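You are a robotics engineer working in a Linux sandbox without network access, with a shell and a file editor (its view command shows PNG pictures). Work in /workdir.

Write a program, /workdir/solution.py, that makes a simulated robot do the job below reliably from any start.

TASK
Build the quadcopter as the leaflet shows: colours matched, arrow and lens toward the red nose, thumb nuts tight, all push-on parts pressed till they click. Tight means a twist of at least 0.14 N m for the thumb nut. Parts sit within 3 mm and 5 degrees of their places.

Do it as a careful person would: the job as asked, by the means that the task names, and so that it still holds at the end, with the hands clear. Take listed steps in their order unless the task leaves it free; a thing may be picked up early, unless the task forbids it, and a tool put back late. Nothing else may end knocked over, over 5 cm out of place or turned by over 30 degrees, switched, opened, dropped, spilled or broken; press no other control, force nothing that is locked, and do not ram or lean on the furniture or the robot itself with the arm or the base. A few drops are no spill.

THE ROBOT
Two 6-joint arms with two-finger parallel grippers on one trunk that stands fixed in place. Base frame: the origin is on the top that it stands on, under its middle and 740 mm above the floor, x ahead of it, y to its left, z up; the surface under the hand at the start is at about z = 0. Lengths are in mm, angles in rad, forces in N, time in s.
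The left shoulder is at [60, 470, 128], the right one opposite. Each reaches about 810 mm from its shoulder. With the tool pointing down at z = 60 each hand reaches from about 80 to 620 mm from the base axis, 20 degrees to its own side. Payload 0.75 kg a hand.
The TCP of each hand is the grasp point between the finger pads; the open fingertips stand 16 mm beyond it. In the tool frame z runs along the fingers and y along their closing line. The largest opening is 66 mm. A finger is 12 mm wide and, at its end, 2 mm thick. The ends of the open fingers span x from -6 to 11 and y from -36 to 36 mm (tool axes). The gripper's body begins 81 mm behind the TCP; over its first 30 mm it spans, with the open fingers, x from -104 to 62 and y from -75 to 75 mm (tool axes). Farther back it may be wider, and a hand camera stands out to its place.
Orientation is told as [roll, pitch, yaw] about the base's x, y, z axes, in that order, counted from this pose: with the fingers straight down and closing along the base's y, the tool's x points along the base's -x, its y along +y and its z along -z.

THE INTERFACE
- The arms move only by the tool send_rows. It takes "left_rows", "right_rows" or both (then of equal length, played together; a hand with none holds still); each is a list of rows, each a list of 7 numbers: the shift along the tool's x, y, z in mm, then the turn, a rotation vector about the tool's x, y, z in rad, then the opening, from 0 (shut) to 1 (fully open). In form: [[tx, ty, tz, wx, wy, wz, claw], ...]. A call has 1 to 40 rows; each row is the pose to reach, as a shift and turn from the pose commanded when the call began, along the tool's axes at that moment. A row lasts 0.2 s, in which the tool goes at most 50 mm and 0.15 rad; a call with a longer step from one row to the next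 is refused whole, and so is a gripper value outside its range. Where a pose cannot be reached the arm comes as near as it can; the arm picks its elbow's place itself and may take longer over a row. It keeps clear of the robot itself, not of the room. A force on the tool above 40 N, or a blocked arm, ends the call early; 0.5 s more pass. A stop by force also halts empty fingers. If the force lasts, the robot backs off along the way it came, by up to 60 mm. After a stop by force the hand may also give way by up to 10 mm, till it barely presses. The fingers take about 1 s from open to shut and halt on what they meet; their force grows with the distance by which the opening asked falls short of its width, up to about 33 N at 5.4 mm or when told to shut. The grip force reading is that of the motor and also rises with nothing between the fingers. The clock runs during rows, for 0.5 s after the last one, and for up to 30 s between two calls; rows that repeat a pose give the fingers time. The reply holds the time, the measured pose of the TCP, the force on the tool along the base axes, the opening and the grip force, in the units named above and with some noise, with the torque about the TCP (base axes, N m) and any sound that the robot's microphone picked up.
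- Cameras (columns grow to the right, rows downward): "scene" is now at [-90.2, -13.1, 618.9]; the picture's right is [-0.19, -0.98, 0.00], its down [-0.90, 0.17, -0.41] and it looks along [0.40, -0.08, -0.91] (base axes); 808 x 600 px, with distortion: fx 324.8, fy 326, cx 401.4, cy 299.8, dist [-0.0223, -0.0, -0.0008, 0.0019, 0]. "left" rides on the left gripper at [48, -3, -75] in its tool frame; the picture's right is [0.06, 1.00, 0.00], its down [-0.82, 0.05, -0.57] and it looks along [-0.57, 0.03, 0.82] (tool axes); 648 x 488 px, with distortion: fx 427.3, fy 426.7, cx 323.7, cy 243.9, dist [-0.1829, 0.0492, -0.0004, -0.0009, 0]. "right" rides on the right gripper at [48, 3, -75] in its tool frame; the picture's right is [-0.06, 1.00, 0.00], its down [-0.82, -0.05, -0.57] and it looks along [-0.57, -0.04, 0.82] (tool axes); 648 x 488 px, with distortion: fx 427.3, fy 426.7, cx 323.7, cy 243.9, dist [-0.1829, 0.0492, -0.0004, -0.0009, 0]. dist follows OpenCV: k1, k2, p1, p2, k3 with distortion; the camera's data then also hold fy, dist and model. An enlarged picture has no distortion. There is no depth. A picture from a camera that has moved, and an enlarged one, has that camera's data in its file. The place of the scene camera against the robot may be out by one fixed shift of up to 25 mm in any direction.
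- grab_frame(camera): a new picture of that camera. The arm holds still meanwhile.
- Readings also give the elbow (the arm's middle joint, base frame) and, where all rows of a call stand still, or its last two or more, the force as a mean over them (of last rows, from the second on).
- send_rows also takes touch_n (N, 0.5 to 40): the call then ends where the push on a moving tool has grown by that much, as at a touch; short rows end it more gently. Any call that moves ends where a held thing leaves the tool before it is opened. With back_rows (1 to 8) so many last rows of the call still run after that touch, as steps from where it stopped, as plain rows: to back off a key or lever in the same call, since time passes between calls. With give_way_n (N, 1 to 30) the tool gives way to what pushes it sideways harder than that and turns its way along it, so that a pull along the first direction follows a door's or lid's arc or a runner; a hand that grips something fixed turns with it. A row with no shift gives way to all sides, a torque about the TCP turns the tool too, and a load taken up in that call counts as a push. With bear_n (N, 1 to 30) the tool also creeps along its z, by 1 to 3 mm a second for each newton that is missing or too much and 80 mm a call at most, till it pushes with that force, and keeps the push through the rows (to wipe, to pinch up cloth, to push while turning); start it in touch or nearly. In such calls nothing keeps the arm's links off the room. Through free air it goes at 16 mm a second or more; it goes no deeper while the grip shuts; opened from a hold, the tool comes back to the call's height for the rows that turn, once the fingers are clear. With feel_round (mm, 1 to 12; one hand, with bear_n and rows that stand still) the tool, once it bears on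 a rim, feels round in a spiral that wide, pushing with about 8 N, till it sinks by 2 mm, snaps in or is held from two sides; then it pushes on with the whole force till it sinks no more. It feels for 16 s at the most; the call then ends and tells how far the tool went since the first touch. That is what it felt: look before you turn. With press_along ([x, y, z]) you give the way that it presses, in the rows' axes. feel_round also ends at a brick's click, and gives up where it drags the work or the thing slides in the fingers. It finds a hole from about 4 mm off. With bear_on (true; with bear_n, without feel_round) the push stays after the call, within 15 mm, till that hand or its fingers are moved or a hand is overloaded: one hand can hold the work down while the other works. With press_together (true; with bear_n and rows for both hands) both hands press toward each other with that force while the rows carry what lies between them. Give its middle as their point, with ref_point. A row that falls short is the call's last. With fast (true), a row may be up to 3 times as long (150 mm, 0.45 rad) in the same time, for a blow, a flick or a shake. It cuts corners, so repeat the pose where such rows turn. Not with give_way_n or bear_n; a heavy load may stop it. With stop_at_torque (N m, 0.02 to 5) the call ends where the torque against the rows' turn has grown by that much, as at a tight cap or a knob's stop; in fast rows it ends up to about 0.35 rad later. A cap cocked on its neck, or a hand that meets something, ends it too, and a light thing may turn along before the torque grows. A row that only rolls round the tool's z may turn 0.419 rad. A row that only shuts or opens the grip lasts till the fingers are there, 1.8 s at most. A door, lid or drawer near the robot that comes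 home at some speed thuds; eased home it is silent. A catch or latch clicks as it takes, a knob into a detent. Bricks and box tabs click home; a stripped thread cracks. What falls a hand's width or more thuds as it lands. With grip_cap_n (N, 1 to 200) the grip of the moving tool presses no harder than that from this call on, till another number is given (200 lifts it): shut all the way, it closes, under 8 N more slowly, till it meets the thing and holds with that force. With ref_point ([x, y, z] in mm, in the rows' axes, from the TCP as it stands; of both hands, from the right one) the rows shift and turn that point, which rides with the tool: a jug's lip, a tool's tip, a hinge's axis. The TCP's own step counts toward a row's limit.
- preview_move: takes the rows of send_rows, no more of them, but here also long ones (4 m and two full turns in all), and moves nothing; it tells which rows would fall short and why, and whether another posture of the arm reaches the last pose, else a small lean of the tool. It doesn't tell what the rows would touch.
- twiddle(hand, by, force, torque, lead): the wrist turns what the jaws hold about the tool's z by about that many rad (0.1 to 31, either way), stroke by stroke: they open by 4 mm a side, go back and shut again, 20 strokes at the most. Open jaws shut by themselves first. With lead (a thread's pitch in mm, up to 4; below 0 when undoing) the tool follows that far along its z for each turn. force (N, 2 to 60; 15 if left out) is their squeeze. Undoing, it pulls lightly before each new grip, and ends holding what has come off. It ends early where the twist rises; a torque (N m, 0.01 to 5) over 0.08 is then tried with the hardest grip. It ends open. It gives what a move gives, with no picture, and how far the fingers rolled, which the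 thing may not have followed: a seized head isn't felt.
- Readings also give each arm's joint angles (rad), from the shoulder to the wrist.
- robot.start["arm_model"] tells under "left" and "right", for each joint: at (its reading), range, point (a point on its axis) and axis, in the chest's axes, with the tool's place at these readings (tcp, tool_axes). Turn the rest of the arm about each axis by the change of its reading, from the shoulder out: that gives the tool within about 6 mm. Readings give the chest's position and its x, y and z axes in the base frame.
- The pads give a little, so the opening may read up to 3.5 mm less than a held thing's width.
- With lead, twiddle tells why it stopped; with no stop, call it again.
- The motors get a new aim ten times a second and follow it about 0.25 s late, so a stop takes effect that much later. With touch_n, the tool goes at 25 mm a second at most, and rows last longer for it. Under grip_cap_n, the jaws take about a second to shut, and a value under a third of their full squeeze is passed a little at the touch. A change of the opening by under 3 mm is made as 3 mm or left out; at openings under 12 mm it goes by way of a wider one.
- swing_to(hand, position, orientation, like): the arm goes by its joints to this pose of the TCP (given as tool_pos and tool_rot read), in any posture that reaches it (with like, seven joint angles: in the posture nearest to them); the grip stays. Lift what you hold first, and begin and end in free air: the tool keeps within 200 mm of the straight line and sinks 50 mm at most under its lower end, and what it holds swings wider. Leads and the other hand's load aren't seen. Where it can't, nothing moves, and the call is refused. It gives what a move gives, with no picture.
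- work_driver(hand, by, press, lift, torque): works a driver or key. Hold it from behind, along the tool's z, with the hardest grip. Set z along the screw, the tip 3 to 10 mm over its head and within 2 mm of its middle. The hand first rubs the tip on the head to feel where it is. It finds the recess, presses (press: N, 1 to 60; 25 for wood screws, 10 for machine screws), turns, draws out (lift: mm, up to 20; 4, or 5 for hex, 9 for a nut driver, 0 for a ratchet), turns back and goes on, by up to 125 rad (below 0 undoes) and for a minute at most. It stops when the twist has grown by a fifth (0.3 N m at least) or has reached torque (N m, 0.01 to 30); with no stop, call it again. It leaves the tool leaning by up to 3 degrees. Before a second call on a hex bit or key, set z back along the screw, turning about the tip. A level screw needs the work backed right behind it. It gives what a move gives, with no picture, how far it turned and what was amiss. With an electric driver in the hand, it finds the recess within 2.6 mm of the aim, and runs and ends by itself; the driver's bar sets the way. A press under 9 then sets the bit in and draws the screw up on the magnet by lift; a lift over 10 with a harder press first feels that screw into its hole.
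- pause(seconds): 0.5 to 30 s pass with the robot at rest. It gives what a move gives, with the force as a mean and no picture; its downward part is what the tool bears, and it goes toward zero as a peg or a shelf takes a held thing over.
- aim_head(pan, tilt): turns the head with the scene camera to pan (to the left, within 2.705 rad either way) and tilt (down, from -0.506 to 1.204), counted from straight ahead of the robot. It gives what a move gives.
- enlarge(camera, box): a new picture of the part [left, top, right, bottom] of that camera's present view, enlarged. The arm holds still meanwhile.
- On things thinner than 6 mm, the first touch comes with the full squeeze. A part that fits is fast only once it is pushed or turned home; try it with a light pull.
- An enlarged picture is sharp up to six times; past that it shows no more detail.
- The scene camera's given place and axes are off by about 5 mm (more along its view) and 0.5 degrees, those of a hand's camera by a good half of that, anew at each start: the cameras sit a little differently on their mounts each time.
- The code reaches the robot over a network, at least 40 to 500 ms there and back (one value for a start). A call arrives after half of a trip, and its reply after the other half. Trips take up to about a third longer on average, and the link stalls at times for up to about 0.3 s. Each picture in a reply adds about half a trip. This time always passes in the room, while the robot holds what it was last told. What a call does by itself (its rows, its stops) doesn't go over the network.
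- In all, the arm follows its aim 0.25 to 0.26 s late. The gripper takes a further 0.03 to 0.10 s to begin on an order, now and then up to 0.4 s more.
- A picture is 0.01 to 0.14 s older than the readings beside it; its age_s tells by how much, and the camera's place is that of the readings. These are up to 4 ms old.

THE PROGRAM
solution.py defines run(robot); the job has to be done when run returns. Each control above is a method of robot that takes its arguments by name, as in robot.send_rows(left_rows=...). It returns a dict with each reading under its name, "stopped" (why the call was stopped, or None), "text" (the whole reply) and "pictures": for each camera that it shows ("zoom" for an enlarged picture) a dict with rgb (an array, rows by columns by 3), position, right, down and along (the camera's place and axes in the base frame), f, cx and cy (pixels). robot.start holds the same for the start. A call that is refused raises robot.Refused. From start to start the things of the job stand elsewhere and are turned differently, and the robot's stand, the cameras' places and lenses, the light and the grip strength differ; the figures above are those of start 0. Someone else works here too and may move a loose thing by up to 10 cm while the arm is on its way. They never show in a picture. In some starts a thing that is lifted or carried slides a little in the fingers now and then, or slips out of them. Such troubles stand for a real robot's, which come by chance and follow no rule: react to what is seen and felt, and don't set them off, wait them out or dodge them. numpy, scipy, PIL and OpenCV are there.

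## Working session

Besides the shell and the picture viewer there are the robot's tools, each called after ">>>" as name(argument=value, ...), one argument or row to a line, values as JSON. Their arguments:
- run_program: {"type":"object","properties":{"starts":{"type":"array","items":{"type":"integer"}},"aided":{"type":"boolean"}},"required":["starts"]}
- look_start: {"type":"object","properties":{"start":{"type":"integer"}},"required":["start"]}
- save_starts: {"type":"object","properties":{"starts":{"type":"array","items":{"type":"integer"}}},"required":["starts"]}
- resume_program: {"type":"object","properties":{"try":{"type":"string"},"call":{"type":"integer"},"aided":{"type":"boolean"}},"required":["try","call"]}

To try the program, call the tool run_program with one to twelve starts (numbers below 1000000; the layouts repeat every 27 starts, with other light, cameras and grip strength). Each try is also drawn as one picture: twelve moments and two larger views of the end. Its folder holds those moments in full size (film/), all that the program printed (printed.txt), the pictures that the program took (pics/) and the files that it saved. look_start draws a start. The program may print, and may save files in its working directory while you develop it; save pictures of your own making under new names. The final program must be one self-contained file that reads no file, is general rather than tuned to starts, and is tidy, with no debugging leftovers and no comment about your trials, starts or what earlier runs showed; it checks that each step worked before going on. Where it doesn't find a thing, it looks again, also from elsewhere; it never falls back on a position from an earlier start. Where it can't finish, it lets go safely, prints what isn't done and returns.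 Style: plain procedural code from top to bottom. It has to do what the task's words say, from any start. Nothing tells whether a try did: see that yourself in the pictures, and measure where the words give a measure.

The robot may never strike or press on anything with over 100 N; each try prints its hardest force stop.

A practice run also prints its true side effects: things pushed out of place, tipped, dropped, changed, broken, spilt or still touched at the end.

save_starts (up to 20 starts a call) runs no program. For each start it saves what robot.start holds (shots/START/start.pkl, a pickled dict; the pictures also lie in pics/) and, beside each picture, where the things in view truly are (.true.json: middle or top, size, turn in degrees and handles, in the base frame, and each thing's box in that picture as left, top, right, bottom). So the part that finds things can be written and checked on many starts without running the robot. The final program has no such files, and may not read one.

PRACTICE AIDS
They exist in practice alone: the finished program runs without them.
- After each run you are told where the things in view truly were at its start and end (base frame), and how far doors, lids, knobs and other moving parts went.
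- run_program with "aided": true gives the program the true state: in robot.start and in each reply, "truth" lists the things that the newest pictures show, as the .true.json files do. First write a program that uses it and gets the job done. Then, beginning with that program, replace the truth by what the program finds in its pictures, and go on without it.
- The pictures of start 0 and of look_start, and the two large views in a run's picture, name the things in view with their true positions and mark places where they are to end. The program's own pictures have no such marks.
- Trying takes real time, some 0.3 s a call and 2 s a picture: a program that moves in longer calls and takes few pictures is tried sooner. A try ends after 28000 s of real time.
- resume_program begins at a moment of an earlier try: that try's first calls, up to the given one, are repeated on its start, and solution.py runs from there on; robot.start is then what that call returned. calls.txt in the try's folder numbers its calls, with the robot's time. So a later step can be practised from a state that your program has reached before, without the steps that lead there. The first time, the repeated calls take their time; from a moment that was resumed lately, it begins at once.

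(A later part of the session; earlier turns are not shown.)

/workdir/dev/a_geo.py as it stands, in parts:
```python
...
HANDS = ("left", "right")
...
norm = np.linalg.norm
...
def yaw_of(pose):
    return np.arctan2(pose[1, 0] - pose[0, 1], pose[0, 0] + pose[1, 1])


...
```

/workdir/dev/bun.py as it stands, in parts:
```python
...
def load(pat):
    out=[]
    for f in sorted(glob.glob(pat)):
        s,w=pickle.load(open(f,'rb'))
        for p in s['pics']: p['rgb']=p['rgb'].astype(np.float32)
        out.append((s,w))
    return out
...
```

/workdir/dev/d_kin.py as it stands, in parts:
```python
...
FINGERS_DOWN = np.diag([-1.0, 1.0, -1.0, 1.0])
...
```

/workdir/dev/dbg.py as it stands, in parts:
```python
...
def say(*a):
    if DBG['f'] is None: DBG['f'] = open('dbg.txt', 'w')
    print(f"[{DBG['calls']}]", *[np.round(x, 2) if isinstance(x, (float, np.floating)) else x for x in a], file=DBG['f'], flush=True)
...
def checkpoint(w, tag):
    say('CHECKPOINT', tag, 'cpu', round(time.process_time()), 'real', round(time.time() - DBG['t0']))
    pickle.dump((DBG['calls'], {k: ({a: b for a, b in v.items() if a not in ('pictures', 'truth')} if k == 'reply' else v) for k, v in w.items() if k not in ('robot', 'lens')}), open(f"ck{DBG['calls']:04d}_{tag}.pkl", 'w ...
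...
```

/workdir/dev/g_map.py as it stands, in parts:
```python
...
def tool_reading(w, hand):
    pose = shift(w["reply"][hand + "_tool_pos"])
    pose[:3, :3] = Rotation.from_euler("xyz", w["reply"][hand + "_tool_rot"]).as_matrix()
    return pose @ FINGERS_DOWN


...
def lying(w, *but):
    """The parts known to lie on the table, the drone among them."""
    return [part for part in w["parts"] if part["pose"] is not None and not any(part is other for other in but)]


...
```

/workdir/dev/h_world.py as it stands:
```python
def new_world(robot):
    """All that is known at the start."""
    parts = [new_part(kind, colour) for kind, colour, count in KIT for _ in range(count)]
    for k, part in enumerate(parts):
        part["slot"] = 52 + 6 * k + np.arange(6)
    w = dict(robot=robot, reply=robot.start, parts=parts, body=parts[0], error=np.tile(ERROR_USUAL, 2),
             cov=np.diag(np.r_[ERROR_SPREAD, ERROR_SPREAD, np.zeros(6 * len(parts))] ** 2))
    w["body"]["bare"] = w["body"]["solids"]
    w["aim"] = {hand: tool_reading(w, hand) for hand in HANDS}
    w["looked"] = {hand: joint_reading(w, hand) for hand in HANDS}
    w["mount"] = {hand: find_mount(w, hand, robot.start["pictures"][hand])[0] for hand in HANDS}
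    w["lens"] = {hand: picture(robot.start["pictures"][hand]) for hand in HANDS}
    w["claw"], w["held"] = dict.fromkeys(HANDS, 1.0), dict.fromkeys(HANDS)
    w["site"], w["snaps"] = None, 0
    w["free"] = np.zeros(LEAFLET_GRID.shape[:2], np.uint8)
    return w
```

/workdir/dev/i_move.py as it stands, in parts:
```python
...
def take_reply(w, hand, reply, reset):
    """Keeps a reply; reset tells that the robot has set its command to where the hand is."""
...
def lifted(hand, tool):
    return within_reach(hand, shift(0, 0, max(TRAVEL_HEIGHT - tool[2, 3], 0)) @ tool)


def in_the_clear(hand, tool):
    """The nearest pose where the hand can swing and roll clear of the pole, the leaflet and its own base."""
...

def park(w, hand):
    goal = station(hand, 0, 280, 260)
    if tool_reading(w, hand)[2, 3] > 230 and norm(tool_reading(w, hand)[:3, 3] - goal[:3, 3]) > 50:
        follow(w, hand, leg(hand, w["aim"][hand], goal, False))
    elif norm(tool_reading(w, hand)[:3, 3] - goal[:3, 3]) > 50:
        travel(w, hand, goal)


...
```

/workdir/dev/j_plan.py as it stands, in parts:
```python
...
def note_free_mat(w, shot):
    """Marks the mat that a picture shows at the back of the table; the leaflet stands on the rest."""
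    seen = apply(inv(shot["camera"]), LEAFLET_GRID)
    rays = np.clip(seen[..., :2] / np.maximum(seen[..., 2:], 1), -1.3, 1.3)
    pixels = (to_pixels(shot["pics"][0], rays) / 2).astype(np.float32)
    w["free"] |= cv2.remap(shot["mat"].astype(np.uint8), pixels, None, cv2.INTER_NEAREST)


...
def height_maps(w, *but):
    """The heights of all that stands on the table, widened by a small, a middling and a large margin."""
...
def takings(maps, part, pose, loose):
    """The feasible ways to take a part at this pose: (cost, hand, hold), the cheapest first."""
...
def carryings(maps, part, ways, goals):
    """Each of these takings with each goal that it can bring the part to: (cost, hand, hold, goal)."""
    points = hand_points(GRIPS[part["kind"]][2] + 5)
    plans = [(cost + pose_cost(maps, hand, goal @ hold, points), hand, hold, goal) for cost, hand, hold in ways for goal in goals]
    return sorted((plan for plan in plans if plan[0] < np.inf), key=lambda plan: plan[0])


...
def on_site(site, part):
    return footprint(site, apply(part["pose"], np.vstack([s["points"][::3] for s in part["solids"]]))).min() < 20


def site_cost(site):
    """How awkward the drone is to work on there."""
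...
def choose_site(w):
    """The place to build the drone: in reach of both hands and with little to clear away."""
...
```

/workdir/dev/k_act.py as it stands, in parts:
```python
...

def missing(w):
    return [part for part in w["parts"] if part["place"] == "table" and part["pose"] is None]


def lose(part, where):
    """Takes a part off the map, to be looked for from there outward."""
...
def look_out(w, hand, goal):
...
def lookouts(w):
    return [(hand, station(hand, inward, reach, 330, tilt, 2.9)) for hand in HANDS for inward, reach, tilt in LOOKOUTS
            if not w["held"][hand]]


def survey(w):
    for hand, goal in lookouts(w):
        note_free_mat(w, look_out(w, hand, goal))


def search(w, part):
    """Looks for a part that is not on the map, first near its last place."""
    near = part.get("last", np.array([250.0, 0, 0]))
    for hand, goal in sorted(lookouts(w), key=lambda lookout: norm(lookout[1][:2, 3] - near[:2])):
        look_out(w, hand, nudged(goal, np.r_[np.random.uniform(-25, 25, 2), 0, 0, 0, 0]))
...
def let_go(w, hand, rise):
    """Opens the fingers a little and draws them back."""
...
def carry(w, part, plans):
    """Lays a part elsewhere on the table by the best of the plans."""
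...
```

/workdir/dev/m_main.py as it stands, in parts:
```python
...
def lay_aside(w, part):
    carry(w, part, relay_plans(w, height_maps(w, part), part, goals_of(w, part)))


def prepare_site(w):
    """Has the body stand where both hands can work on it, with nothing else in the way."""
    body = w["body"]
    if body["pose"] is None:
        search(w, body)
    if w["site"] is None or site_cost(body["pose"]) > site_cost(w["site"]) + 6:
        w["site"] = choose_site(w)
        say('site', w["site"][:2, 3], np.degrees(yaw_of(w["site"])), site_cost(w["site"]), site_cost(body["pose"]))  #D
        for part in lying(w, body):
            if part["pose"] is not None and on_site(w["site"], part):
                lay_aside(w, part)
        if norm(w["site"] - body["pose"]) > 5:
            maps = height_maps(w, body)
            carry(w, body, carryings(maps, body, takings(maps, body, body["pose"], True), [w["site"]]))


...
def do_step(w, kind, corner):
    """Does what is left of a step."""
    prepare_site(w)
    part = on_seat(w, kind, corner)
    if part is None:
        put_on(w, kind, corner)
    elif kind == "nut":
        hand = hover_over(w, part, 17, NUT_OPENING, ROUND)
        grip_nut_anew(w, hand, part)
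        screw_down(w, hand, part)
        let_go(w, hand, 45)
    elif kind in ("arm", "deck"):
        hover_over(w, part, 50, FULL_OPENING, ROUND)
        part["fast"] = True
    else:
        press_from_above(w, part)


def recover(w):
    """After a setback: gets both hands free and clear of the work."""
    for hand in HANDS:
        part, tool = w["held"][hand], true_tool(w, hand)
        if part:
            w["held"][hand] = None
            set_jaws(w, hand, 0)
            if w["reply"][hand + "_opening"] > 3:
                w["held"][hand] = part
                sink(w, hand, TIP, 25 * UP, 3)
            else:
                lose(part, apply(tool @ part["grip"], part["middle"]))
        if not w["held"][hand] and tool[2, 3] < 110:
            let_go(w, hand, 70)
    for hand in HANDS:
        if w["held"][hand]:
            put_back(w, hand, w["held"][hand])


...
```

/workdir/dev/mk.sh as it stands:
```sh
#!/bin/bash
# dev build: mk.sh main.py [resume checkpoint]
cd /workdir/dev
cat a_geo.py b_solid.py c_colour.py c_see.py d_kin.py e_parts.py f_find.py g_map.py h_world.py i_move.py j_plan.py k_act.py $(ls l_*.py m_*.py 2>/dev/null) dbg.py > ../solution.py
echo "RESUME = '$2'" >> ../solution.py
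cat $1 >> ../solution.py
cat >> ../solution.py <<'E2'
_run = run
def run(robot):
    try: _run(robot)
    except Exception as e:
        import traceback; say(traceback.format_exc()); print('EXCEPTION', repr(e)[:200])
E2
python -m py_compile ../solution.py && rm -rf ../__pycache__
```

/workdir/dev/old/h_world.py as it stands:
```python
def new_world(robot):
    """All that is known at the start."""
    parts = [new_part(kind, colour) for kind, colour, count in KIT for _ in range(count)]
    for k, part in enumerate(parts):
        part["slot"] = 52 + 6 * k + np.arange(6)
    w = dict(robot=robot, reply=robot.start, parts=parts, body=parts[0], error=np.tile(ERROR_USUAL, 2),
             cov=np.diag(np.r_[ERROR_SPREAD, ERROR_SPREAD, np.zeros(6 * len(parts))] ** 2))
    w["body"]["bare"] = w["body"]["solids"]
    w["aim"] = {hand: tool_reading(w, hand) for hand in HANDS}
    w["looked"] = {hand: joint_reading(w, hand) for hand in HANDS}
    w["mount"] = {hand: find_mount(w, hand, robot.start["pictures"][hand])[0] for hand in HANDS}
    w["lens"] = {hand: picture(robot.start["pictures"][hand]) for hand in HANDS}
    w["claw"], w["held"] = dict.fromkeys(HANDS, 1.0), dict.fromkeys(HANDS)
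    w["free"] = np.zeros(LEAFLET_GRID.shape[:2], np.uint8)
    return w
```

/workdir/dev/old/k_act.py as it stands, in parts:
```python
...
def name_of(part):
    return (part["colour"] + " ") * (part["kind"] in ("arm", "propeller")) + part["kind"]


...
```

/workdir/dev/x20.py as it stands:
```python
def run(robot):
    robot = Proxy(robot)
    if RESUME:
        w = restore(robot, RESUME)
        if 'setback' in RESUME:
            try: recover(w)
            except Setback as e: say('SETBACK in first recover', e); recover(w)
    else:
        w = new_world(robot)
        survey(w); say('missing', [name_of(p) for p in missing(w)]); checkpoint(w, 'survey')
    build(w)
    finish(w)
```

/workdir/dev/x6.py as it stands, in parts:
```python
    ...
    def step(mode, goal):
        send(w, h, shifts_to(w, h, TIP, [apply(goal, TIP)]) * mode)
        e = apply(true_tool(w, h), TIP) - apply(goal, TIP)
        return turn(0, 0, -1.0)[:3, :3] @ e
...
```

>>> run_program(
  starts=[0],
)

```text
start 0: the program ran to its end; ended at 7 s after 2 calls; force stops 0; side effects: none; picture: runs/036_start0/film.png
truly, at the start (base frame, mm): drone body middle [252.0, -108.0, 15.0], turned -107.0 degrees; motor arm middle [131.0, 43.0, 19.0], turned 54.0 degrees; motor arm middle [169.0, 251.0, 19.0], turned 90.0 degrees; motor arm middle [221.0, 121.0, 19.0], turned 78.0 degrees; motor arm middle [259.0, 291.0, 19.0], turned 104.0 degrees; top deck middle [370.0, 213.0, 7.0], turned -177.0 degrees; flight controller middle [220.0, -245.0, 7.0], turned -118.0 degrees; canopy middle [383.0, -108.0, 12.0], turned -154.0 degrees; battery pack middle [219.0, -314.0, 13.0], turned -58.0 degrees; drone camera middle [157.0, -335.0, 11.0], turned 19.0 degrees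; antenna middle [221.0, 6.0, 8.0], turned -30.0 degrees; propeller middle [274.0, -598.0, 9.0], turned 107.0 degrees; propeller middle [237.0, -451.0, 9.0], turned 145.0 degrees; propeller middle [331.0, -520.0, 9.0], turned -78.0 degrees; propeller middle [383.0, -410.0, 9.0], turned -158.0 degrees; thumb nut middle [315.0, -226.0, 7.0], turned 107.0 degrees
truly, at the end (base frame, mm): drone body middle [252.0, -108.0, 15.0], turned -107.0 degrees; motor arm middle [131.0, 43.0, 19.0], turned 54.0 degrees; motor arm middle [169.0, 251.0, 19.0], turned 90.0 degrees; motor arm middle [221.0, 121.0, 19.0], turned 78.0 degrees; motor arm middle [259.0, 291.0, 19.0], turned 104.0 degrees; top deck middle [370.0, 213.0, 7.0], turned -177.0 degrees; flight controller middle [220.0, -245.0, 7.0], turned -118.0 degrees; canopy middle [383.0, -108.0, 12.0], turned -154.0 degrees; battery pack middle [219.0, -314.0, 13.0], turned -58.0 degrees; drone camera middle [157.0, -335.0, 11.0], turned 19.0 degrees; antenna middle [221.0, 6.0, 8.0], turned -30.0 degrees; propeller middle [274.0, -598.0, 9.0], turned 107.0 degrees; propeller middle [237.0, -451.0, 9.0], turned 145.0 degrees; propeller middle [331.0, -520.0, 9.0], turned -78.0 degrees; propeller middle [383.0, -410.0, 9.0], turned -158.0 degrees; thumb nut middle [315.0, -226.0, 7.0], turned 107.0 degrees
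EXCEPTION Setback("the left arm's move was cut short")
```

```bash
cd /workdir/runs/; cat $(ls -d 0*|tail -1)/dbg.txt | head -8
```

```text
[2] send_rows TEXT stopped in row 19 (left hand): the arm was blocked; the commanded pose is now the measured one ['stopped in row 19 (left hand): the arm was blocked; the commanded pose is now the measured one']
[2]    STOP left [486.4, 193.2, 262.8] [-0.028, -0.014, 0.003] [-8.0, 5.3, -9.2] [0.569, 0.864, 0.0, 0.042, 0.019, 2.21, 0.585] rows 19
[2] Traceback (most recent call last):
  File "solution.py", line 2016, in run
    try: _run(robot)
         ~~~~^^^^^^^
  File "solution.py", line 2011, in run
    survey(w); say('missing', [name_of(p) for p in missing(w)]); checkpoint(w, 'survey')
```

```bash
cd /workdir/dev; grep -l swing_to *.py; python - <<'E'
import pickle,numpy as np
for s in range(27):
    st=pickle.load(open(f'/workdir/shots/{s}/start.pkl','rb'))
    print(s, np.round(st['left_tool_pos']), st['left_joint angles'], np.round(st['right_tool_pos']), st['right_joint angles'])
E
```

```text
e4.py
0 [288. -13. 208.] [1.131, 0.894, 0.0, 0.197, 0.0, 2.07, 1.124] [ 366. -384.  261.] [0.278, -0.126, 0.0, 1.606, -0.003, 1.676, 0.274]
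1 [288.  -3. 209.] [1.121, 0.733, 0.0, 0.504, 0.0, 1.922, 1.115] [ 392. -439.  257.] [0.094, -0.072, 0.0, 1.559, -0.002, 1.67, 0.093]
2 [347.  58. 209.] [0.962, 0.567, 0.0, 0.803, 0.0, 1.791, 0.955] [ 292. -198.  274.] [0.864, 0.016, 0.0, 1.398, 0.0, 1.742, 0.859]
3 [346.  64. 210.] [0.955, 0.536, 0.0, 0.855, 0.002, 1.768, 0.949] [ 314. -162.  256.] [0.881, 0.15, 0.0, 1.285, 0.002, 1.719, 0.876]
4 [350.  41. 210.] [0.976, 0.672, 0.0, 0.616, 0.0, 1.869, 0.969] [ 328. -260.  289.] [0.667, -0.033, 0.0, 1.407, 0.0, 1.784, 0.663]
5 [396. 471. 229.] [-0.003, -0.07, 0.0, 1.648, 0.0, 1.578, -0.003] [ 330. -359.  234.] [0.391, -0.215, 0.0, 1.784, 0.002, 1.583, 0.389]
6 [330. 122. 210.] [0.909, 0.293, 0.0, 1.237, 0.0, 1.628, 0.904] [ 316. -155.  210.] [0.887, 0.169, 0.0, 1.414, 0.003, 1.576, 0.88]
7 [351.  27. 209.] [0.988, 0.791, 0.0, 0.398, 0.0, 1.97, 0.983] [ 312. -279.  325.] [0.649, -0.086, 0.0, 1.342, 0.002, 1.901, 0.648]
8 [342.  82. 210.] [0.941, 0.457, 0.0, 0.986, 0.002, 1.717, 0.935] [ 299. -189.  268.] [0.867, 0.051, 0.0, 1.375, 0.002, 1.73, 0.862]
9 [341.  87. 210.] [0.937, 0.433, 0.0, 1.023, 0.002, 1.703, 0.93] [ 317. -153.  211.] [0.888, 0.178, 0.0, 1.4, 0.002, 1.581, 0.883]
10 [336. 106. 210.] [0.923, 0.358, 0.0, 1.141, 0.0, 1.66, 0.916] [ 378. -174.  211.] [0.749, 0.274, 0.0, 1.265, 0.0, 1.62, 0.744]
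11 [341.  87. 209.] [0.937, 0.436, 0.0, 1.019, 0.0, 1.702, 0.93] [ 298. -190.  254.] [0.866, 0.04, 0.0, 1.435, 0.002, 1.681, 0.862]
12 [342.  83. 210.] [0.941, 0.454, 0.0, 0.99, 0.0, 1.716, 0.934] [ 362. -206.  211.] [0.719, 0.154, 0.0, 1.431, 0.0, 1.573, 0.714]
13 [397. 470. 273.] [0.003, -0.056, 0.0, 1.487, -0.003, 1.726, 0.002] [ 333. -490.  279.] [-0.07, -0.262, 0.0, 1.681, -0.003, 1.737, -0.068]
14 [350.  41. 210.] [0.976, 0.667, 0.0, 0.627, 0.002, 1.866, 0.97] [ 327. -260.  256.] [0.667, -0.052, 0.0, 1.539, 0.0, 1.67, 0.665]
15 [350.  40. 209.] [0.977, 0.677, 0.0, 0.607, 0.0, 1.874, 0.97] [ 284. -307.  339.] [0.628, -0.201, 0.0, 1.414, 0.002, 1.941, 0.625]
16 [336. 106. 210.] [0.922, 0.356, 0.0, 1.145, 0.0, 1.66, 0.916] [ 299. -189.  259.] [0.867, 0.049, 0.0, 1.408, -0.003, 1.7, 0.864]
17 [324. 141. 276.] [0.894, 0.255, 0.0, 1.072, 0.002, 1.829, 0.888] [ 322. -142.  235.] [0.895, 0.222, 0.0, 1.258, 0.0, 1.676, 0.89]
18 [346.  67. 209.] [0.955, 0.527, 0.0, 0.871, 0.0, 1.763, 0.948] [ 325. -263.  235.] [0.667, -0.068, 0.0, 1.628, -0.002, 1.595, 0.663]
19 [330. 122. 210.] [0.909, 0.295, 0.0, 1.234, 0.0, 1.63, 0.902] [ 361. -209.  211.] [0.716, 0.143, 0.0, 1.447, 0.0, 1.569, 0.71]
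20 [351.  37. 209.] [0.979, 0.7, 0.0, 0.567, 0.0, 1.894, 0.974] [ 294. -195.  276.] [0.866, 0.031, 0.0, 1.374, 0.0, 1.752, 0.86]
21 [331. 121. 250.] [0.909, 0.314, 0.0, 1.072, 0.002, 1.77, 0.904] [ 306. -174.  257.] [0.876, 0.101, 0.0, 1.349, 0.002, 1.705, 0.871]
22 [332. 119. 211.] [0.913, 0.305, 0.0, 1.216, -0.002, 1.634, 0.908] [ 316. -157.  211.] [0.885, 0.166, 0.0, 1.417, 0.002, 1.574, 0.88]
23 [395. 470. 203.] [-0.003, -0.066, 0.0, 1.731, 0.002, 1.492, -0.003] [ 278. -313.  303.] [0.625, -0.262, 0.0, 1.597, 0.0, 1.82, 0.625]
24 [440. 373. 211.] [0.25, 0.119, 0.0, 1.478, -0.002, 1.56, 0.248] [281. -65. 244.] [1.072, 0.394, 0.0, 0.97, 0.002, 1.792, 1.068]
25 [340.  94. 210.] [0.93, 0.405, 0.0, 1.068, 0.0, 1.686, 0.925] [ 320. -149.  253.] [0.89, 0.202, 0.0, 1.225, 0.002, 1.728, 0.883]
26 [284.  44. 266.] [1.086, 0.543, 0.0, 0.646, 0.002, 1.97, 1.079] [ 301. -184.  247.] [0.871, 0.063, 0.0, 1.431, 0.0, 1.662, 0.866]
```

```bash
cd /workdir/dev; python - <<'E'
s=open('i_move.py').read()
s=s.replace('''def park(w, hand):
''','''def bend_elbow(w, hand):
    """Draws in an arm that is stretched so far that rows could fold its elbow the wrong way."""
    like = list(w["reply"][hand + "_joint angles"])
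    if like[3] < 0.45:
        goal = in_the_clear(hand, lifted(hand, tool_reading(w, hand))) @ FINGERS_DOWN
        like[3] = 1.3
        take_reply(w, hand, w["robot"].swing_to(hand=hand, position=goal[:3, 3].tolist(), like=like,
                                                orientation=Rotation.from_matrix(goal[:3, :3]).as_euler("xyz").tolist()), True)


def park(w, hand):
''')
open('i_move.py','w').write(s)
s=open('k_act.py').read()
s=s.replace('''def missing(w):
    return [part for part in w["parts"] if part["place"] == "table" and part["pose"] is None]


''','')
s=s.replace('''def survey(w):
    for hand, goal in lookouts(w):
        note_free_mat(w, look_out(w, hand, goal))
''','''def survey(w):
    """Maps the whole table."""
    for hand in HANDS:
        bend_elbow(w, hand)
    for hand, goal in lookouts(w):
        note_free_mat(w, look_out(w, hand, goal))
    w["surveyed"] = True
    say('missing', [name_of(p) for p in w["parts"] if p["pose"] is None]); checkpoint(w, 'survey')  #D
''')
open('k_act.py','w').write(s)
s=open('g_map.py').read()
s=s.replace('''w["site"], w["snaps"] = None, 0''','''w.update(surveyed=False, site=None, snaps=0)''')
open('g_map.py','w').write(s)
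s=open('m_main.py').read()
s=s.replace('''    """Does what is left of a step."""
    prepare_site(w)''','''    """Does what is left of a step."""
    if not w["surveyed"]:
        survey(w)
    prepare_site(w)''')
s=s.replace('''            let_go(w, hand, 70)
    for hand in HANDS:
''','''            let_go(w, hand, 70)
        bend_elbow(w, hand)
    for hand in HANDS:
''')
s=s.replace('''    if w["site"] is None or site_cost(body["pose"]) > site_cost(w["site"]) + 6:
        w["site"] = choose_site(w)
        say('site', w["site"][:2, 3], np.degrees(yaw_of(w["site"])), site_cost(w["site"]), site_cost(body["pose"]))  #D
        for part in lying(w, body):
            if part["pose"] is not None and on_site(w["site"], part):
                lay_aside(w, part)
        if norm(w["site"] - body["pose"]) > 5:
            maps = height_maps(w, body)
            carry(w, body, carryings(maps, body, takings(maps, body, body["pose"], True), [w["site"]]))
''','''    if w["site"] is None:
        w["site"] = choose_site(w)
        say('site', w["site"][:2, 3], np.degrees(yaw_of(w["site"])), site_cost(w["site"]), site_cost(body["pose"]))  #D
    if site_cost(body["pose"]) > site_cost(w["site"]) + (6 if body.get("built") else 1.5):
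        for part in lying(w, body):
            if part["pose"] is not None and on_site(w["site"], part):
                lay_aside(w, part)
        maps = height_maps(w, body)
        carry(w, body, carryings(maps, body, takings(maps, body, body["pose"], True), [w["site"]]))
''')
open('m_main.py','w').write(s)
s=open('x20.py').read()
s=s.replace("""        survey(w); say('missing', [name_of(p) for p in missing(w)]); checkpoint(w, 'survey')
""","")
open('x20.py','w').write(s)
E
./mk.sh x20.py
```

```text
(no output)
```

>>> run_program(
  starts=[0],
)

```text
start 0: the program ran to its end; ended at 0 s after 0 calls; force stops 0; side effects: none; picture: runs/037_start0/film.png
truly, at the start (base frame, mm): drone body middle [252.0, -108.0, 15.0], turned -107.0 degrees; motor arm middle [131.0, 43.0, 19.0], turned 54.0 degrees; motor arm middle [169.0, 251.0, 19.0], turned 90.0 degrees; motor arm middle [221.0, 121.0, 19.0], turned 78.0 degrees; motor arm middle [259.0, 291.0, 19.0], turned 104.0 degrees; top deck middle [370.0, 213.0, 7.0], turned -177.0 degrees; flight controller middle [220.0, -245.0, 7.0], turned -118.0 degrees; canopy middle [383.0, -108.0, 12.0], turned -154.0 degrees; battery pack middle [219.0, -314.0, 13.0], turned -58.0 degrees; drone camera middle [157.0, -335.0, 11.0], turned 19.0 degrees; antenna middle [221.0, 6.0, 8.0], turned -30.0 degrees; propeller middle [274.0, -598.0, 9.0], turned 107.0 degrees; propeller middle [237.0, -451.0, 9.0], turned 145.0 degrees; propeller middle [331.0, -520.0, 9.0], turned -78.0 degrees; propeller middle [383.0, -410.0, 9.0], turned -158.0 degrees; thumb nut middle [315.0, -226.0, 7.0], turned 107.0 degrees
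truly, at the end (base frame, mm): drone body middle [252.0, -108.0, 15.0], turned -107.0 degrees; motor arm middle [131.0, 43.0, 19.0], turned 54.0 degrees; motor arm middle [169.0, 251.0, 19.0], turned 90.0 degrees; motor arm middle [221.0, 121.0, 19.0], turned 78.0 degrees; motor arm middle [259.0, 291.0, 19.0], turned 104.0 degrees; top deck middle [370.0, 213.0, 7.0], turned -177.0 degrees; flight controller middle [220.0, -245.0, 7.0], turned -118.0 degrees; canopy middle [383.0, -108.0, 12.0], turned -154.0 degrees; battery pack middle [219.0, -314.0, 13.0], turned -58.0 degrees; drone camera middle [157.0, -335.0, 11.0], turned 19.0 degrees; antenna middle [221.0, 6.0, 8.0], turned -30.0 degrees; propeller middle [274.0, -598.0, 9.0], turned 107.0 degrees; propeller middle [237.0, -451.0, 9.0], turned 145.0 degrees; propeller middle [331.0, -520.0, 9.0], turned -78.0 degrees; propeller middle [383.0, -410.0, 9.0], turned -158.0 degrees; thumb nut middle [315.0, -226.0, 7.0], turned 107.0 degrees
EXCEPTION KeyError('surveyed')
```

```bash
cd /workdir/runs/; R=$(ls -d 0*|tail -1); grep -E "=====|SETBACK|ATTEMPT|CHECK |STOP|Trace|Error|site|missing|CHECKPOINT" $R/dbg.txt | cut -c1-220 | head -120; tail -20 $R/dbg.txt
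```

```text
[0] Traceback (most recent call last):
KeyError: 'surveyed'
[0] Traceback (most recent call last):
  File "solution.py", line 2029, in run
    try: _run(robot)
         ~~~~^^^^^^^
  File "solution.py", line 2025, in run
    build(w)
    ~~~~~^^^
  File "solution.py", line 1944, in build
    do_step(w, kind, corner)
    ~~~~~~~^^^^^^^^^^^^^^^^^
  File "solution.py", line 1875, in do_step
    if not w["surveyed"]:
           ~^^^^^^^^^^^^
KeyError: 'surveyed'
```

```bash
cd /workdir/dev; sed -i 's/    w\["site"\], w\["snaps"\] = None, 0/    w.update(surveyed=False, site=None, snaps=0)/' h_world.py; tail -4 h_world.py; ./mk.sh x20.py
cat > lg.sh <<'E'
#!/bin/bash
# lg.sh [run-prefix] : summary of a run's log
cd /workdir/runs; R=$(ls -d ${1:-[0-9]}* | tail -1); echo $R
grep -E "=====|SETBACK|ATTEMPT|CHECK |STOP|Trace|Error|site|missing" $R/dbg.txt | cut -c1-${2:-190}
grep CHECKPOINT $R/dbg.txt | tail -1
grep -A40 Traceback $R/dbg.txt | tail -14
E
chmod +x lg.sh
```

```text
    w["free"] = np.zeros(LEAFLET_GRID.shape[:2], np.uint8)
    return w
```

>>> run_program(
  starts=[0],
)

```text
start 0: the program ran to its end; ended at 1257 s after 765 calls; force stops 0; side effects: none; picture: runs/038_start0/film.png
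truly, at the start (base frame, mm): drone body middle [252.0, -108.0, 15.0], turned -107.0 degrees; motor arm middle [131.0, 43.0, 19.0], turned 54.0 degrees; motor arm middle [169.0, 251.0, 19.0], turned 90.0 degrees; motor arm middle [221.0, 121.0, 19.0], turned 78.0 degrees; motor arm middle [259.0, 291.0, 19.0], turned 104.0 degrees; top deck middle [370.0, 213.0, 7.0], turned -177.0 degrees; flight controller middle [220.0, -245.0, 7.0], turned -118.0 degrees; canopy middle [383.0, -108.0, 12.0], turned -154.0 degrees; battery pack middle [219.0, -314.0, 13.0], turned -58.0 degrees; drone camera middle [157.0, -335.0, 11.0], turned 19.0 degrees; antenna middle [221.0, 6.0, 8.0], turned -30.0 degrees; propeller middle [274.0, -598.0, 9.0], turned 107.0 degrees; propeller middle [237.0, -451.0, 9.0], turned 145.0 degrees; propeller middle [331.0, -520.0, 9.0], turned -78.0 degrees; propeller middle [383.0, -410.0, 9.0], turned -158.0 degrees; thumb nut middle [315.0, -226.0, 7.0], turned 107.0 degrees
truly, at the end (base frame, mm): drone body middle [255.0, -13.0, 15.0], turned 96.0 degrees; motor arm middle [302.0, -64.0, 22.0], turned -37.0 degrees; motor arm middle [187.0, -76.0, 22.0], turned -131.0 degrees; motor arm middle [175.0, 35.0, 22.0], turned 142.0 degrees; motor arm middle [288.0, 50.0, 22.0], turned 53.0 degrees; top deck middle [220.0, -17.0, 24.0], turned 96.0 degrees; flight controller middle [220.0, -245.0, 7.0], turned -118.0 degrees; canopy middle [383.0, -108.0, 12.0], turned -154.0 degrees; battery pack middle [219.0, -314.0, 13.0], turned -58.0 degrees; drone camera middle [157.0, -335.0, 11.0], turned 19.0 degrees; antenna middle [354.0, -300.0, 23.0], turned 90.0 degrees; propeller middle [274.0, -598.0, 9.0], turned 107.0 degrees; propeller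 middle [237.0, -451.0, 9.0], turned 145.0 degrees; propeller middle [331.0, -520.0, 9.0], turned -78.0 degrees; propeller middle [383.0, -410.0, 9.0], turned -158.0 degrees; thumb nut middle [201.0, 15.0, 27.0], turned 9.0 degrees
arm: the left arm's move was cut short
arm: the left arm's move was cut short
arm: the left arm's move was cut short
arm: the purple arm cannot reach its seat as it is held
nut: the drone is not where it was
EXCEPTION TypeError("'NoneType' object is not subscriptable")
```

```bash
/workdir/dev/lg.sh
```

```text
038_start0
[3]    STOP left [470.5, 168.7, 259.0] [-0.019, -0.011, 0.002] [-8.1, 5.1, -7.7] [0.63, 0.874, 0.0, 0.035, 0.014, 2.211, 0.639] rows 18
[3] SETBACK arm 0 the left arm's move was cut short
[6]    STOP left [511.6, 604.8, 360.7] [0.174, 0.159, -2.29] [-1.6, -1.1, -2.2] [-0.319, 0.67, 0.0, 0.031, 0.087, 2.213, -2.564] rows 21
[6] SETBACK arm 0 the left arm's move was cut short
[11]    STOP left [499.0, 259.3, 323.8] [-0.157, 0.19, 2.973] [-7.1, 3.9, -9.9] [0.536, 0.757, 0.0, 0.024, -0.271, 2.218, -2.941] rows 9
[11] SETBACK arm 0 the left arm's move was cut short
[39] missing []
[39] site [232. -15.] 0.0 6.21 22.97
[39] ===== carry orange arm 1.4 left [127.6   43.76  19.44] [297.52 400.  ]
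[67] ===== carry antenna 0.1 right [217.09   6.59   7.66] [ 350. -300.]
[99] ===== carry body 0.0 right [ 248.66 -108.83   14.59] [232. -15.]
[125] ===== fetch purple arm 0 2.9 left lean 20.05 [255.86 292.96  19.48]
[170] ATTEMPT purple arm 0 height 0.11
[177] CHECK purple arm False q 0.72 off seat [-0.08 -0.41  0.46 -0.62 -0.05 -0.05]
[177] ===== fetch orange arm 1 2.9 left lean 20.05 [217.58 122.23  19.36]
[229] ATTEMPT orange arm 0 height 0.52
[236] CHECK orange arm False q 0.83 off seat [-0.04 -0.03  0.32 -0.5  -0.36 -0.06]
[236] ===== fetch purple arm 2 4.1 left lean 0.0 [165.37 252.37  19.43]
[255] SETBACK arm 2 the purple arm cannot reach its seat as it is held
[269] ===== fetch purple arm 2 4.1 left lean 0.0 [209.5 158.8  19.5]
[311] ATTEMPT purple arm 0 height -0.25
[318] CHECK purple arm False q 0.84 off seat [ 0.92  0.5  -1.52  1.31 -1.08 -0.18]
[318] ===== fetch orange arm 3 4.8 left lean 9.74 [329.47 398.11  19.58]
[363] ATTEMPT orange arm 0 height -0.86
[370] CHECK orange arm False q 0.85 off seat [ 0.11 -0.19 -0.42 -0.41 -0.12 -0.02]
[370] ===== fetch deck None 0.0 left lean 0.0 [367.32 214.05   6.93]
[406] ATTEMPT deck 0 height -0.45
[413] CHECK deck False q 0.75 off seat [-0.16 -0.02 -0.29 -0.47  0.05  0.02]
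[413] ===== fetch nut 0 0.9 right lean 0.0 [ 140.41 -204.33    6.51]
[448] ATTEMPT nut 0 height 3.78
[540] CHECK nut True q 0.55 off seat [ 0.31 -0.05 -0.35  1.6   0.66  1.11]
[540] ===== fetch nut 1 0.7 right lean 0.0 [ 311.59 -226.56    6.46]
[575] ATTEMPT nut 0 height 4.05
[759] SETBACK nut 1 the drone is not where it was
[765] Traceback (most recent call last):
    prepare_site(w)
  File "solution.py", line 1814, in prepare_site
TypeError: 'NoneType' object is not subscriptable
[761] CHECKPOINT nut1 cpu 36 real 622
    ~~~~~~~~~~^^^^^^^^^
  File "solution.py", line 1308, in find_drone
    merit, pose, information = best_match(w, shot, body, all_turns(body, body["last"], body["upright"]), 140)
                               ~~~~~~~~~~^^^^^^^^^^^^^^^^^^^^^^^^^^^^^^^^^^^^^^^^^^^^^^^^^^^^^^^^^^^^^^^^^^^^
  File "solution.py", line 784, in best_match
    pose, quality, information = refine(w, shot, part, pose)
                                 ~~~~~~^^^^^^^^^^^^^^^^^^^^^
  File "solution.py", line 756, in refine
    others = in_the_way(w, shot, part)
  File "solution.py", line 741, in in_the_way
    where = shot["tool"][:3, 3] if held is part else (w["body"]["pose"] if part["pose"] is None else part["pose"])[:3, 3]
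                                                     ~~~~~~~~~~~~~~~~~~~~~~~~~~~~~~~~~~~~~~~~~~~~~~~~~~~~~~~~~~~~~^^^^^^^
TypeError: 'NoneType' object is not subscriptable
```

```bash
cd /workdir/runs/038_start0; head -12 dbg.txt | cut -c1-250; head -12 calls.txt; sed -n '/^\[236\] =====/,/^\[269\] =====/p' dbg.txt | cut -c1-200
```

```text
[3] send_rows TEXT stopped in row 18 (left hand): the arm was blocked; the commanded pose is now the measured one ['stopped in row 18 (left hand): the arm was blocked; the commanded pose is now the measured one']
[3]    STOP left [470.5, 168.7, 259.0] [-0.019, -0.011, 0.002] [-8.1, 5.1, -7.7] [0.63, 0.874, 0.0, 0.035, 0.014, 2.211, 0.639] rows 18
[3] SETBACK arm 0 the left arm's move was cut short
[3] CHECKPOINT setback cpu 1 real 2
[6] send_rows TEXT stopped in row 21 (left hand): the arm was blocked; the commanded pose is now the measured one ['stopped in row 21 (left hand): the arm was blocked; the commanded pose is now the measured one']
[6]    STOP left [511.6, 604.8, 360.7] [0.174, 0.159, -2.29] [-1.6, -1.1, -2.2] [-0.319, 0.67, 0.0, 0.031, 0.087, 2.213, -2.564] rows 21
[6] SETBACK arm 0 the left arm's move was cut short
[6] CHECKPOINT setback cpu 1 real 5
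[11] send_rows TEXT stopped in row 9 (left hand): the arm was blocked; the commanded pose is now the measured one ['stopped in row 9 (left hand): the arm was blocked; the commanded pose is now the measured one']
[11]    STOP left [499.0, 259.3, 323.8] [-0.157, 0.19, 2.973] [-7.1, 3.9, -9.9] [0.536, 0.757, 0.0, 0.024, -0.271, 2.218, -2.941] rows 9
[11] SETBACK arm 0 the left arm's move was cut short
[11] CHECKPOINT setback cpu 2 real 9
1 2.5 s swing_to
2 4.1 s send_rows
3 9.2 s send_rows
4 11.6 s swing_to
5 12.7 s swing_to
6 18.3 s send_rows
7 19.9 s swing_to
8 21.0 s swing_to
9 23.1 s send_rows
10 23.4 s grab_frame
11 27.7 s send_rows
12 29.8 s swing_to
[236] ===== fetch purple arm 2 4.1 left lean 0.0 [165.37 252.37  19.43]
[240]   match purple arm [(0.4, 89)]
[240]   observe purple arm 0.9 [ 0.35 -0.46 -1.13 -0.48 -0.65 -0.43]
[244]   observe purple arm 0.84 [-0.08  0.37  0.19  0.5  -0.1   0.09]
[249] closed 16.8 33.0 [ 0.24 -0.83  1.06 -0.09 -0.21  0.32]
[252] grip purple arm q 0.82 1 change [ 0.38  0.15 -0.15 -0.06  0.24 -0.31] open 16.8
[255] grip purple arm q 0.75 1 change [ 0.41 -0.05 -0.52  0.04  0.39  0.04] open 16.8
[255]   observe body 0.63 [ 0.84  1.34 -0.3   0.38 -0.1   0.93]
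[255] seat moved [ 1.13  0.84 -0.26  0.14 -0.04  0.7 ]
[255] SETBACK arm 2 the purple arm cannot reach its seat as it is held
[255] CHECKPOINT setback cpu 21 real 167
[260] grip purple arm q 0.82 1 change [-0.55 -0.06  0.7   0.06 -0.49  0.13] open 16.8
[269]   match purple arm [(0.4, 0)]
[269]   observe purple arm 0.87 [ 0.08 -0.58 -1.64 -0.34  0.42 -0.14]
[269] ===== fetch purple arm 2 4.1 left lean 0.0 [209.5 158.8  19.5]
```

```bash
cd /workdir/runs/038_start0; sed -n '/^\[448\] ATT/,/^\[761\] CHECKP/p' dbg.txt | grep -v "observe body" | cut -c1-170 | head -230
```

```text
[448] ATTEMPT nut 0 height 3.78
[450]       twist 0.02 0.08 j6 2.84 tip z 7.82
[450] STROKE 0 twist 0.0
[455] drone turned 0.48 nut 0.52 [0.25 0.31 4.15]
[462]       twist 0.05 0.15 j6 2.83 tip z 7.27
[462] STROKE 1 twist 0.0
[467] drone turned 0.15 nut 0.49 [0.19 0.28 4.07]
[473]       twist 0.06 0.06 j6 2.84 tip z 6.83
[473] STROKE 2 twist 0.0
[478] drone turned -0.41 nut 0.48 [0.21 0.31 3.84]
[483]       twist 0.01 0.07 j6 2.84 tip z 6.92
[483] STROKE 3 twist 0.0
[488] drone turned -0.62 nut 0.5 [0.43 0.23 3.21]
[493]       twist 0.05 0.05 j6 2.84 tip z 6.16
[493] STROKE 4 twist 0.0
[498] drone turned -0.31 nut 0.54 [0.88 0.11 2.5 ]
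[506]       twist 0.03 0.08 j6 2.84 tip z 9.12
[506] STROKE 5 twist 0.0
[511] drone turned -0.08 nut 0.54 [1.08 0.14 1.88]
[520]       twist 0.05 0.12 j6 2.83 tip z 7.59
[520] STROKE 6 twist 0.0
[525] drone turned 0.14 nut 0.55 [1.06 0.47 1.35]
[530] send_rows TEXT stopped in row 16 (right hand): the torque grew by the amount asked; the commanded pose is now the measured one ['stopped in row 16 (right hand): the
[531]       twist -0.06 0.09 j6 0.8 tip z 8.1
[532]       twist 0.23 0.46 j6 0.86 tip z 7.93
[533]       twist 0.21 0.47 j6 0.96 tip z 7.73
[534] STROKE 7 twist 0.34
[540] CHECK nut True q 0.55 off seat [ 0.31 -0.05 -0.35  1.6   0.66  1.11]
[540] CHECKPOINT nut0 cpu 30 real 426
[540] ===== fetch nut 1 0.7 right lean 0.0 [ 311.59 -226.56    6.46]
[543]   match nut [(0.43, 4)]
[543]   observe nut 0.62 [ 0.11  0.42 -0.56 -0.01 -0.35 -0.07]
[547]   observe nut 0.56 [-0.72  0.47  0.23 -0.26  0.21  0.61]
[553] closed 18.2 32.7 [ 0.64 -0.71 -0.79  0.67 -0.43 -0.04]
[556] grip nut q 0.63 1 change [ 0.04  0.01  0.19  0.    0.05 -0.01] open 18.2
[558] grip nut q 0.64 1 change [-0.1  -0.12  0.41 -0.07  0.38  0.  ] open 18.2
[558] seat moved [-0.18  0.84  0.16  0.01 -0.04 -0.  ]
[562] grip nut q 0.61 1 change [ 0.19  0.11 -0.63  0.01 -0.64 -0.01] open 18.2
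[562] seat moved [ 0.22  0.17  0.17  0.06 -0.02  0.02]
[569] at mouth [-0.28 -0.28 -0.72 -0.22 -0.01 -0.01]
[570]    lower 7.88 [ 0.17  0.98  8.75  0.23 -0.15  0.04]
[571]    lower 6.18 [ 0.49 -0.6   4.98  0.11 -0.18 -0.08]
[572]    lower 4.48 [ 0.68 -0.4   4.27  0.11 -0.18 -0.08]
[573]    lower 2.78 [ 0.69 -0.31  4.17  0.11 -0.18 -0.08]
[574]    lower 1.08 [ 0.68  0.13  4.06  0.46 -0.16 -0.2 ]
[575]    nudge [ 0.63  0.16  4.05  0.54 -0.26 -0.2 ]
[575] ATTEMPT nut 0 height 4.05
[577]       twist 0.02 0.09 j6 2.84 tip z 10.02
[577] STROKE 0 twist 0.0
[582] drone turned -0.09 nut 0.65 [ 0.6  -0.03  4.3 ]
[590]       twist 0.02 0.09 j6 2.84 tip z 6.84
[590] STROKE 1 twist 0.0
[595] drone turned 0.03 nut 0.59 [0.71 0.02 3.92]
[603]       twist 0.09 0.06 j6 2.84 tip z 6.25
[603] STROKE 2 twist 0.0
[608] drone turned 0.04 nut 0.63 [ 0.65 -0.33  4.16]
[616]       twist 0.08 0.14 j6 2.83 tip z 6.46
[616] STROKE 3 twist 0.0
[621] drone turned -0.05 nut 0.62 [ 0.78 -0.46  4.02]
[628]       twist 0.0 0.01 j6 2.84 tip z 6.36
[628] STROKE 4 twist 0.0
[633] drone turned 0.25 nut 0.61 [ 0.72 -0.28  3.56]
[643]       twist 0.06 0.07 j6 2.84 tip z 7.0
[643] STROKE 5 twist 0.0
[648] drone turned -0.04 nut 0.6 [ 0.63 -0.3   2.91]
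[657]       twist 0.04 0.1 j6 2.84 tip z 7.29
[657] STROKE 6 twist 0.0
[662] drone turned 0.08 nut 0.64 [ 0.71 -0.49  2.95]
[669]       twist 0.03 0.09 j6 2.84 tip z 6.87
[669] STROKE 7 twist 0.0
[674] drone turned 0.03 nut 0.58 [ 0.78 -0.46  2.37]
[682]       twist 0.1 0.18 j6 2.83 tip z 6.7
[682] STROKE 8 twist 0.0
[687] drone turned 0.17 nut 0.6 [ 0.83 -0.66  2.37]
[694]       twist -0.01 0.09 j6 2.84 tip z 5.49
[694] STROKE 9 twist 0.0
[699] drone turned -0.01 nut 0.64 [ 0.76 -0.49  1.65]
[707]       twist -0.02 0.06 j6 2.84 tip z 7.55
[707] STROKE 10 twist 0.0
[712] drone turned 0.18 nut 0.59 [ 0.79 -0.6   1.56]
[721]       twist 0.0 0.01 j6 2.84 tip z 6.66
[721] STROKE 11 twist 0.0
[726] drone turned 0.12 nut 0.62 [ 0.63 -0.47  0.89]
[735]       twist 0.1 0.18 j6 2.83 tip z 6.59
[735] STROKE 12 twist 0.0
[740] drone turned -0.16 nut 0.64 [ 0.75 -0.34  0.23]
[749] send_rows TEXT stopped in row 3 (right hand): the torque grew by the amount asked; the commanded pose is now the measured one ['stopped in row 3 (right hand): the t
[750]       twist 0.01 0.04 j6 -0.15 tip z 6.17
[751]       twist 0.26 0.4 j6 -0.08 tip z 5.59
[752]       twist 0.25 0.4 j6 0.02 tip z 5.28
[753] STROKE 13 twist 0.32
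[759] SETBACK nut 1 the drone is not where it was
[759] CHECKPOINT setback cpu 36 real 621
[761] CHECKPOINT nut1 cpu 36 real 622
```

```bash
cd /workdir/runs/038_start0; sed -n '/^\[753\] STROKE/,$p' dbg.txt | head -12 | cut -c1-200; ls | grep -E "^(d07[45]|s0)"; cat /workdir/dev/v.py; cd /workdir/dev; python v.py 038 d0740 d0759 d0540
```

```text
[753] STROKE 13 twist 0.32
[759]   observe body 0.11 [ 2.37  0.84 -1.55  0.4   0.44  2.09]
[759] SETBACK nut 1 the drone is not where it was
[759] CHECKPOINT setback cpu 36 real 621
[761] CHECKPOINT nut1 cpu 36 real 622
[765] Traceback (most recent call last):
  File "solution.py", line 2029, in run
    try: _run(robot)
         ~~~~^^^^^^^
  File "solution.py", line 2025, in run
    build(w)
    ~~~~~^^^
d0740_nut.jpg
d0759_check.jpg
s0759_nodrone.pkl
import sys,glob,cv2,numpy as np,os
# v.py RUN pat [pat...] : stack debug pictures
run=sorted(glob.glob(f'/workdir/runs/{sys.argv[1]}*'))[-1]
F=[f for p in sys.argv[2:] for f in sorted(glob.glob(f'{run}/d*{p}*.jpg'))]
I=[]
for f in F:
    a=cv2.imread(f)
    if a.shape[1]<1296: a=np.hstack([a,a*0])
    a=cv2.resize(a,None,fx=.7,fy=.7,interpolation=cv2.INTER_AREA) if len(F)>2 else a
    cv2.putText(a,os.path.basename(f),(4,16),0,.55,(0,0,0),3); cv2.putText(a,os.path.basename(f),(4,16),0,.55,(255,255,255),1); I.append(a)
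c=2 if len(I)>2 else 1
while len(I)%c: I.append(I[0]*0)
cv2.imwrite('/tmp/m.png',np.vstack([np.hstack(I[i:i+c]) for i in range(0,len(I),c)]))Traceback (most recent call last):
  File "/workdir/dev/v.py", line 13, in <module>
    cv2.imwrite('/tmp/m.png',np.vstack([np.hstack(I[i:i+c]) for i in range(0,len(I),c)]))
                             ~~~~~~~~~^^^^^^^^^^^^^^^^^^^^^^^^^^^^^^^^^^^^^^^^^^^^^^^^^^
    return _nx.concatenate(arrs, 0, dtype=dtype, casting=casting)
           ~~~~~~~~~~~~~~~^^^^^^^^^^^^^^^^^^^^^^^^^^^^^^^^^^^^^^^
ValueError: need at least one array to concatenate
```

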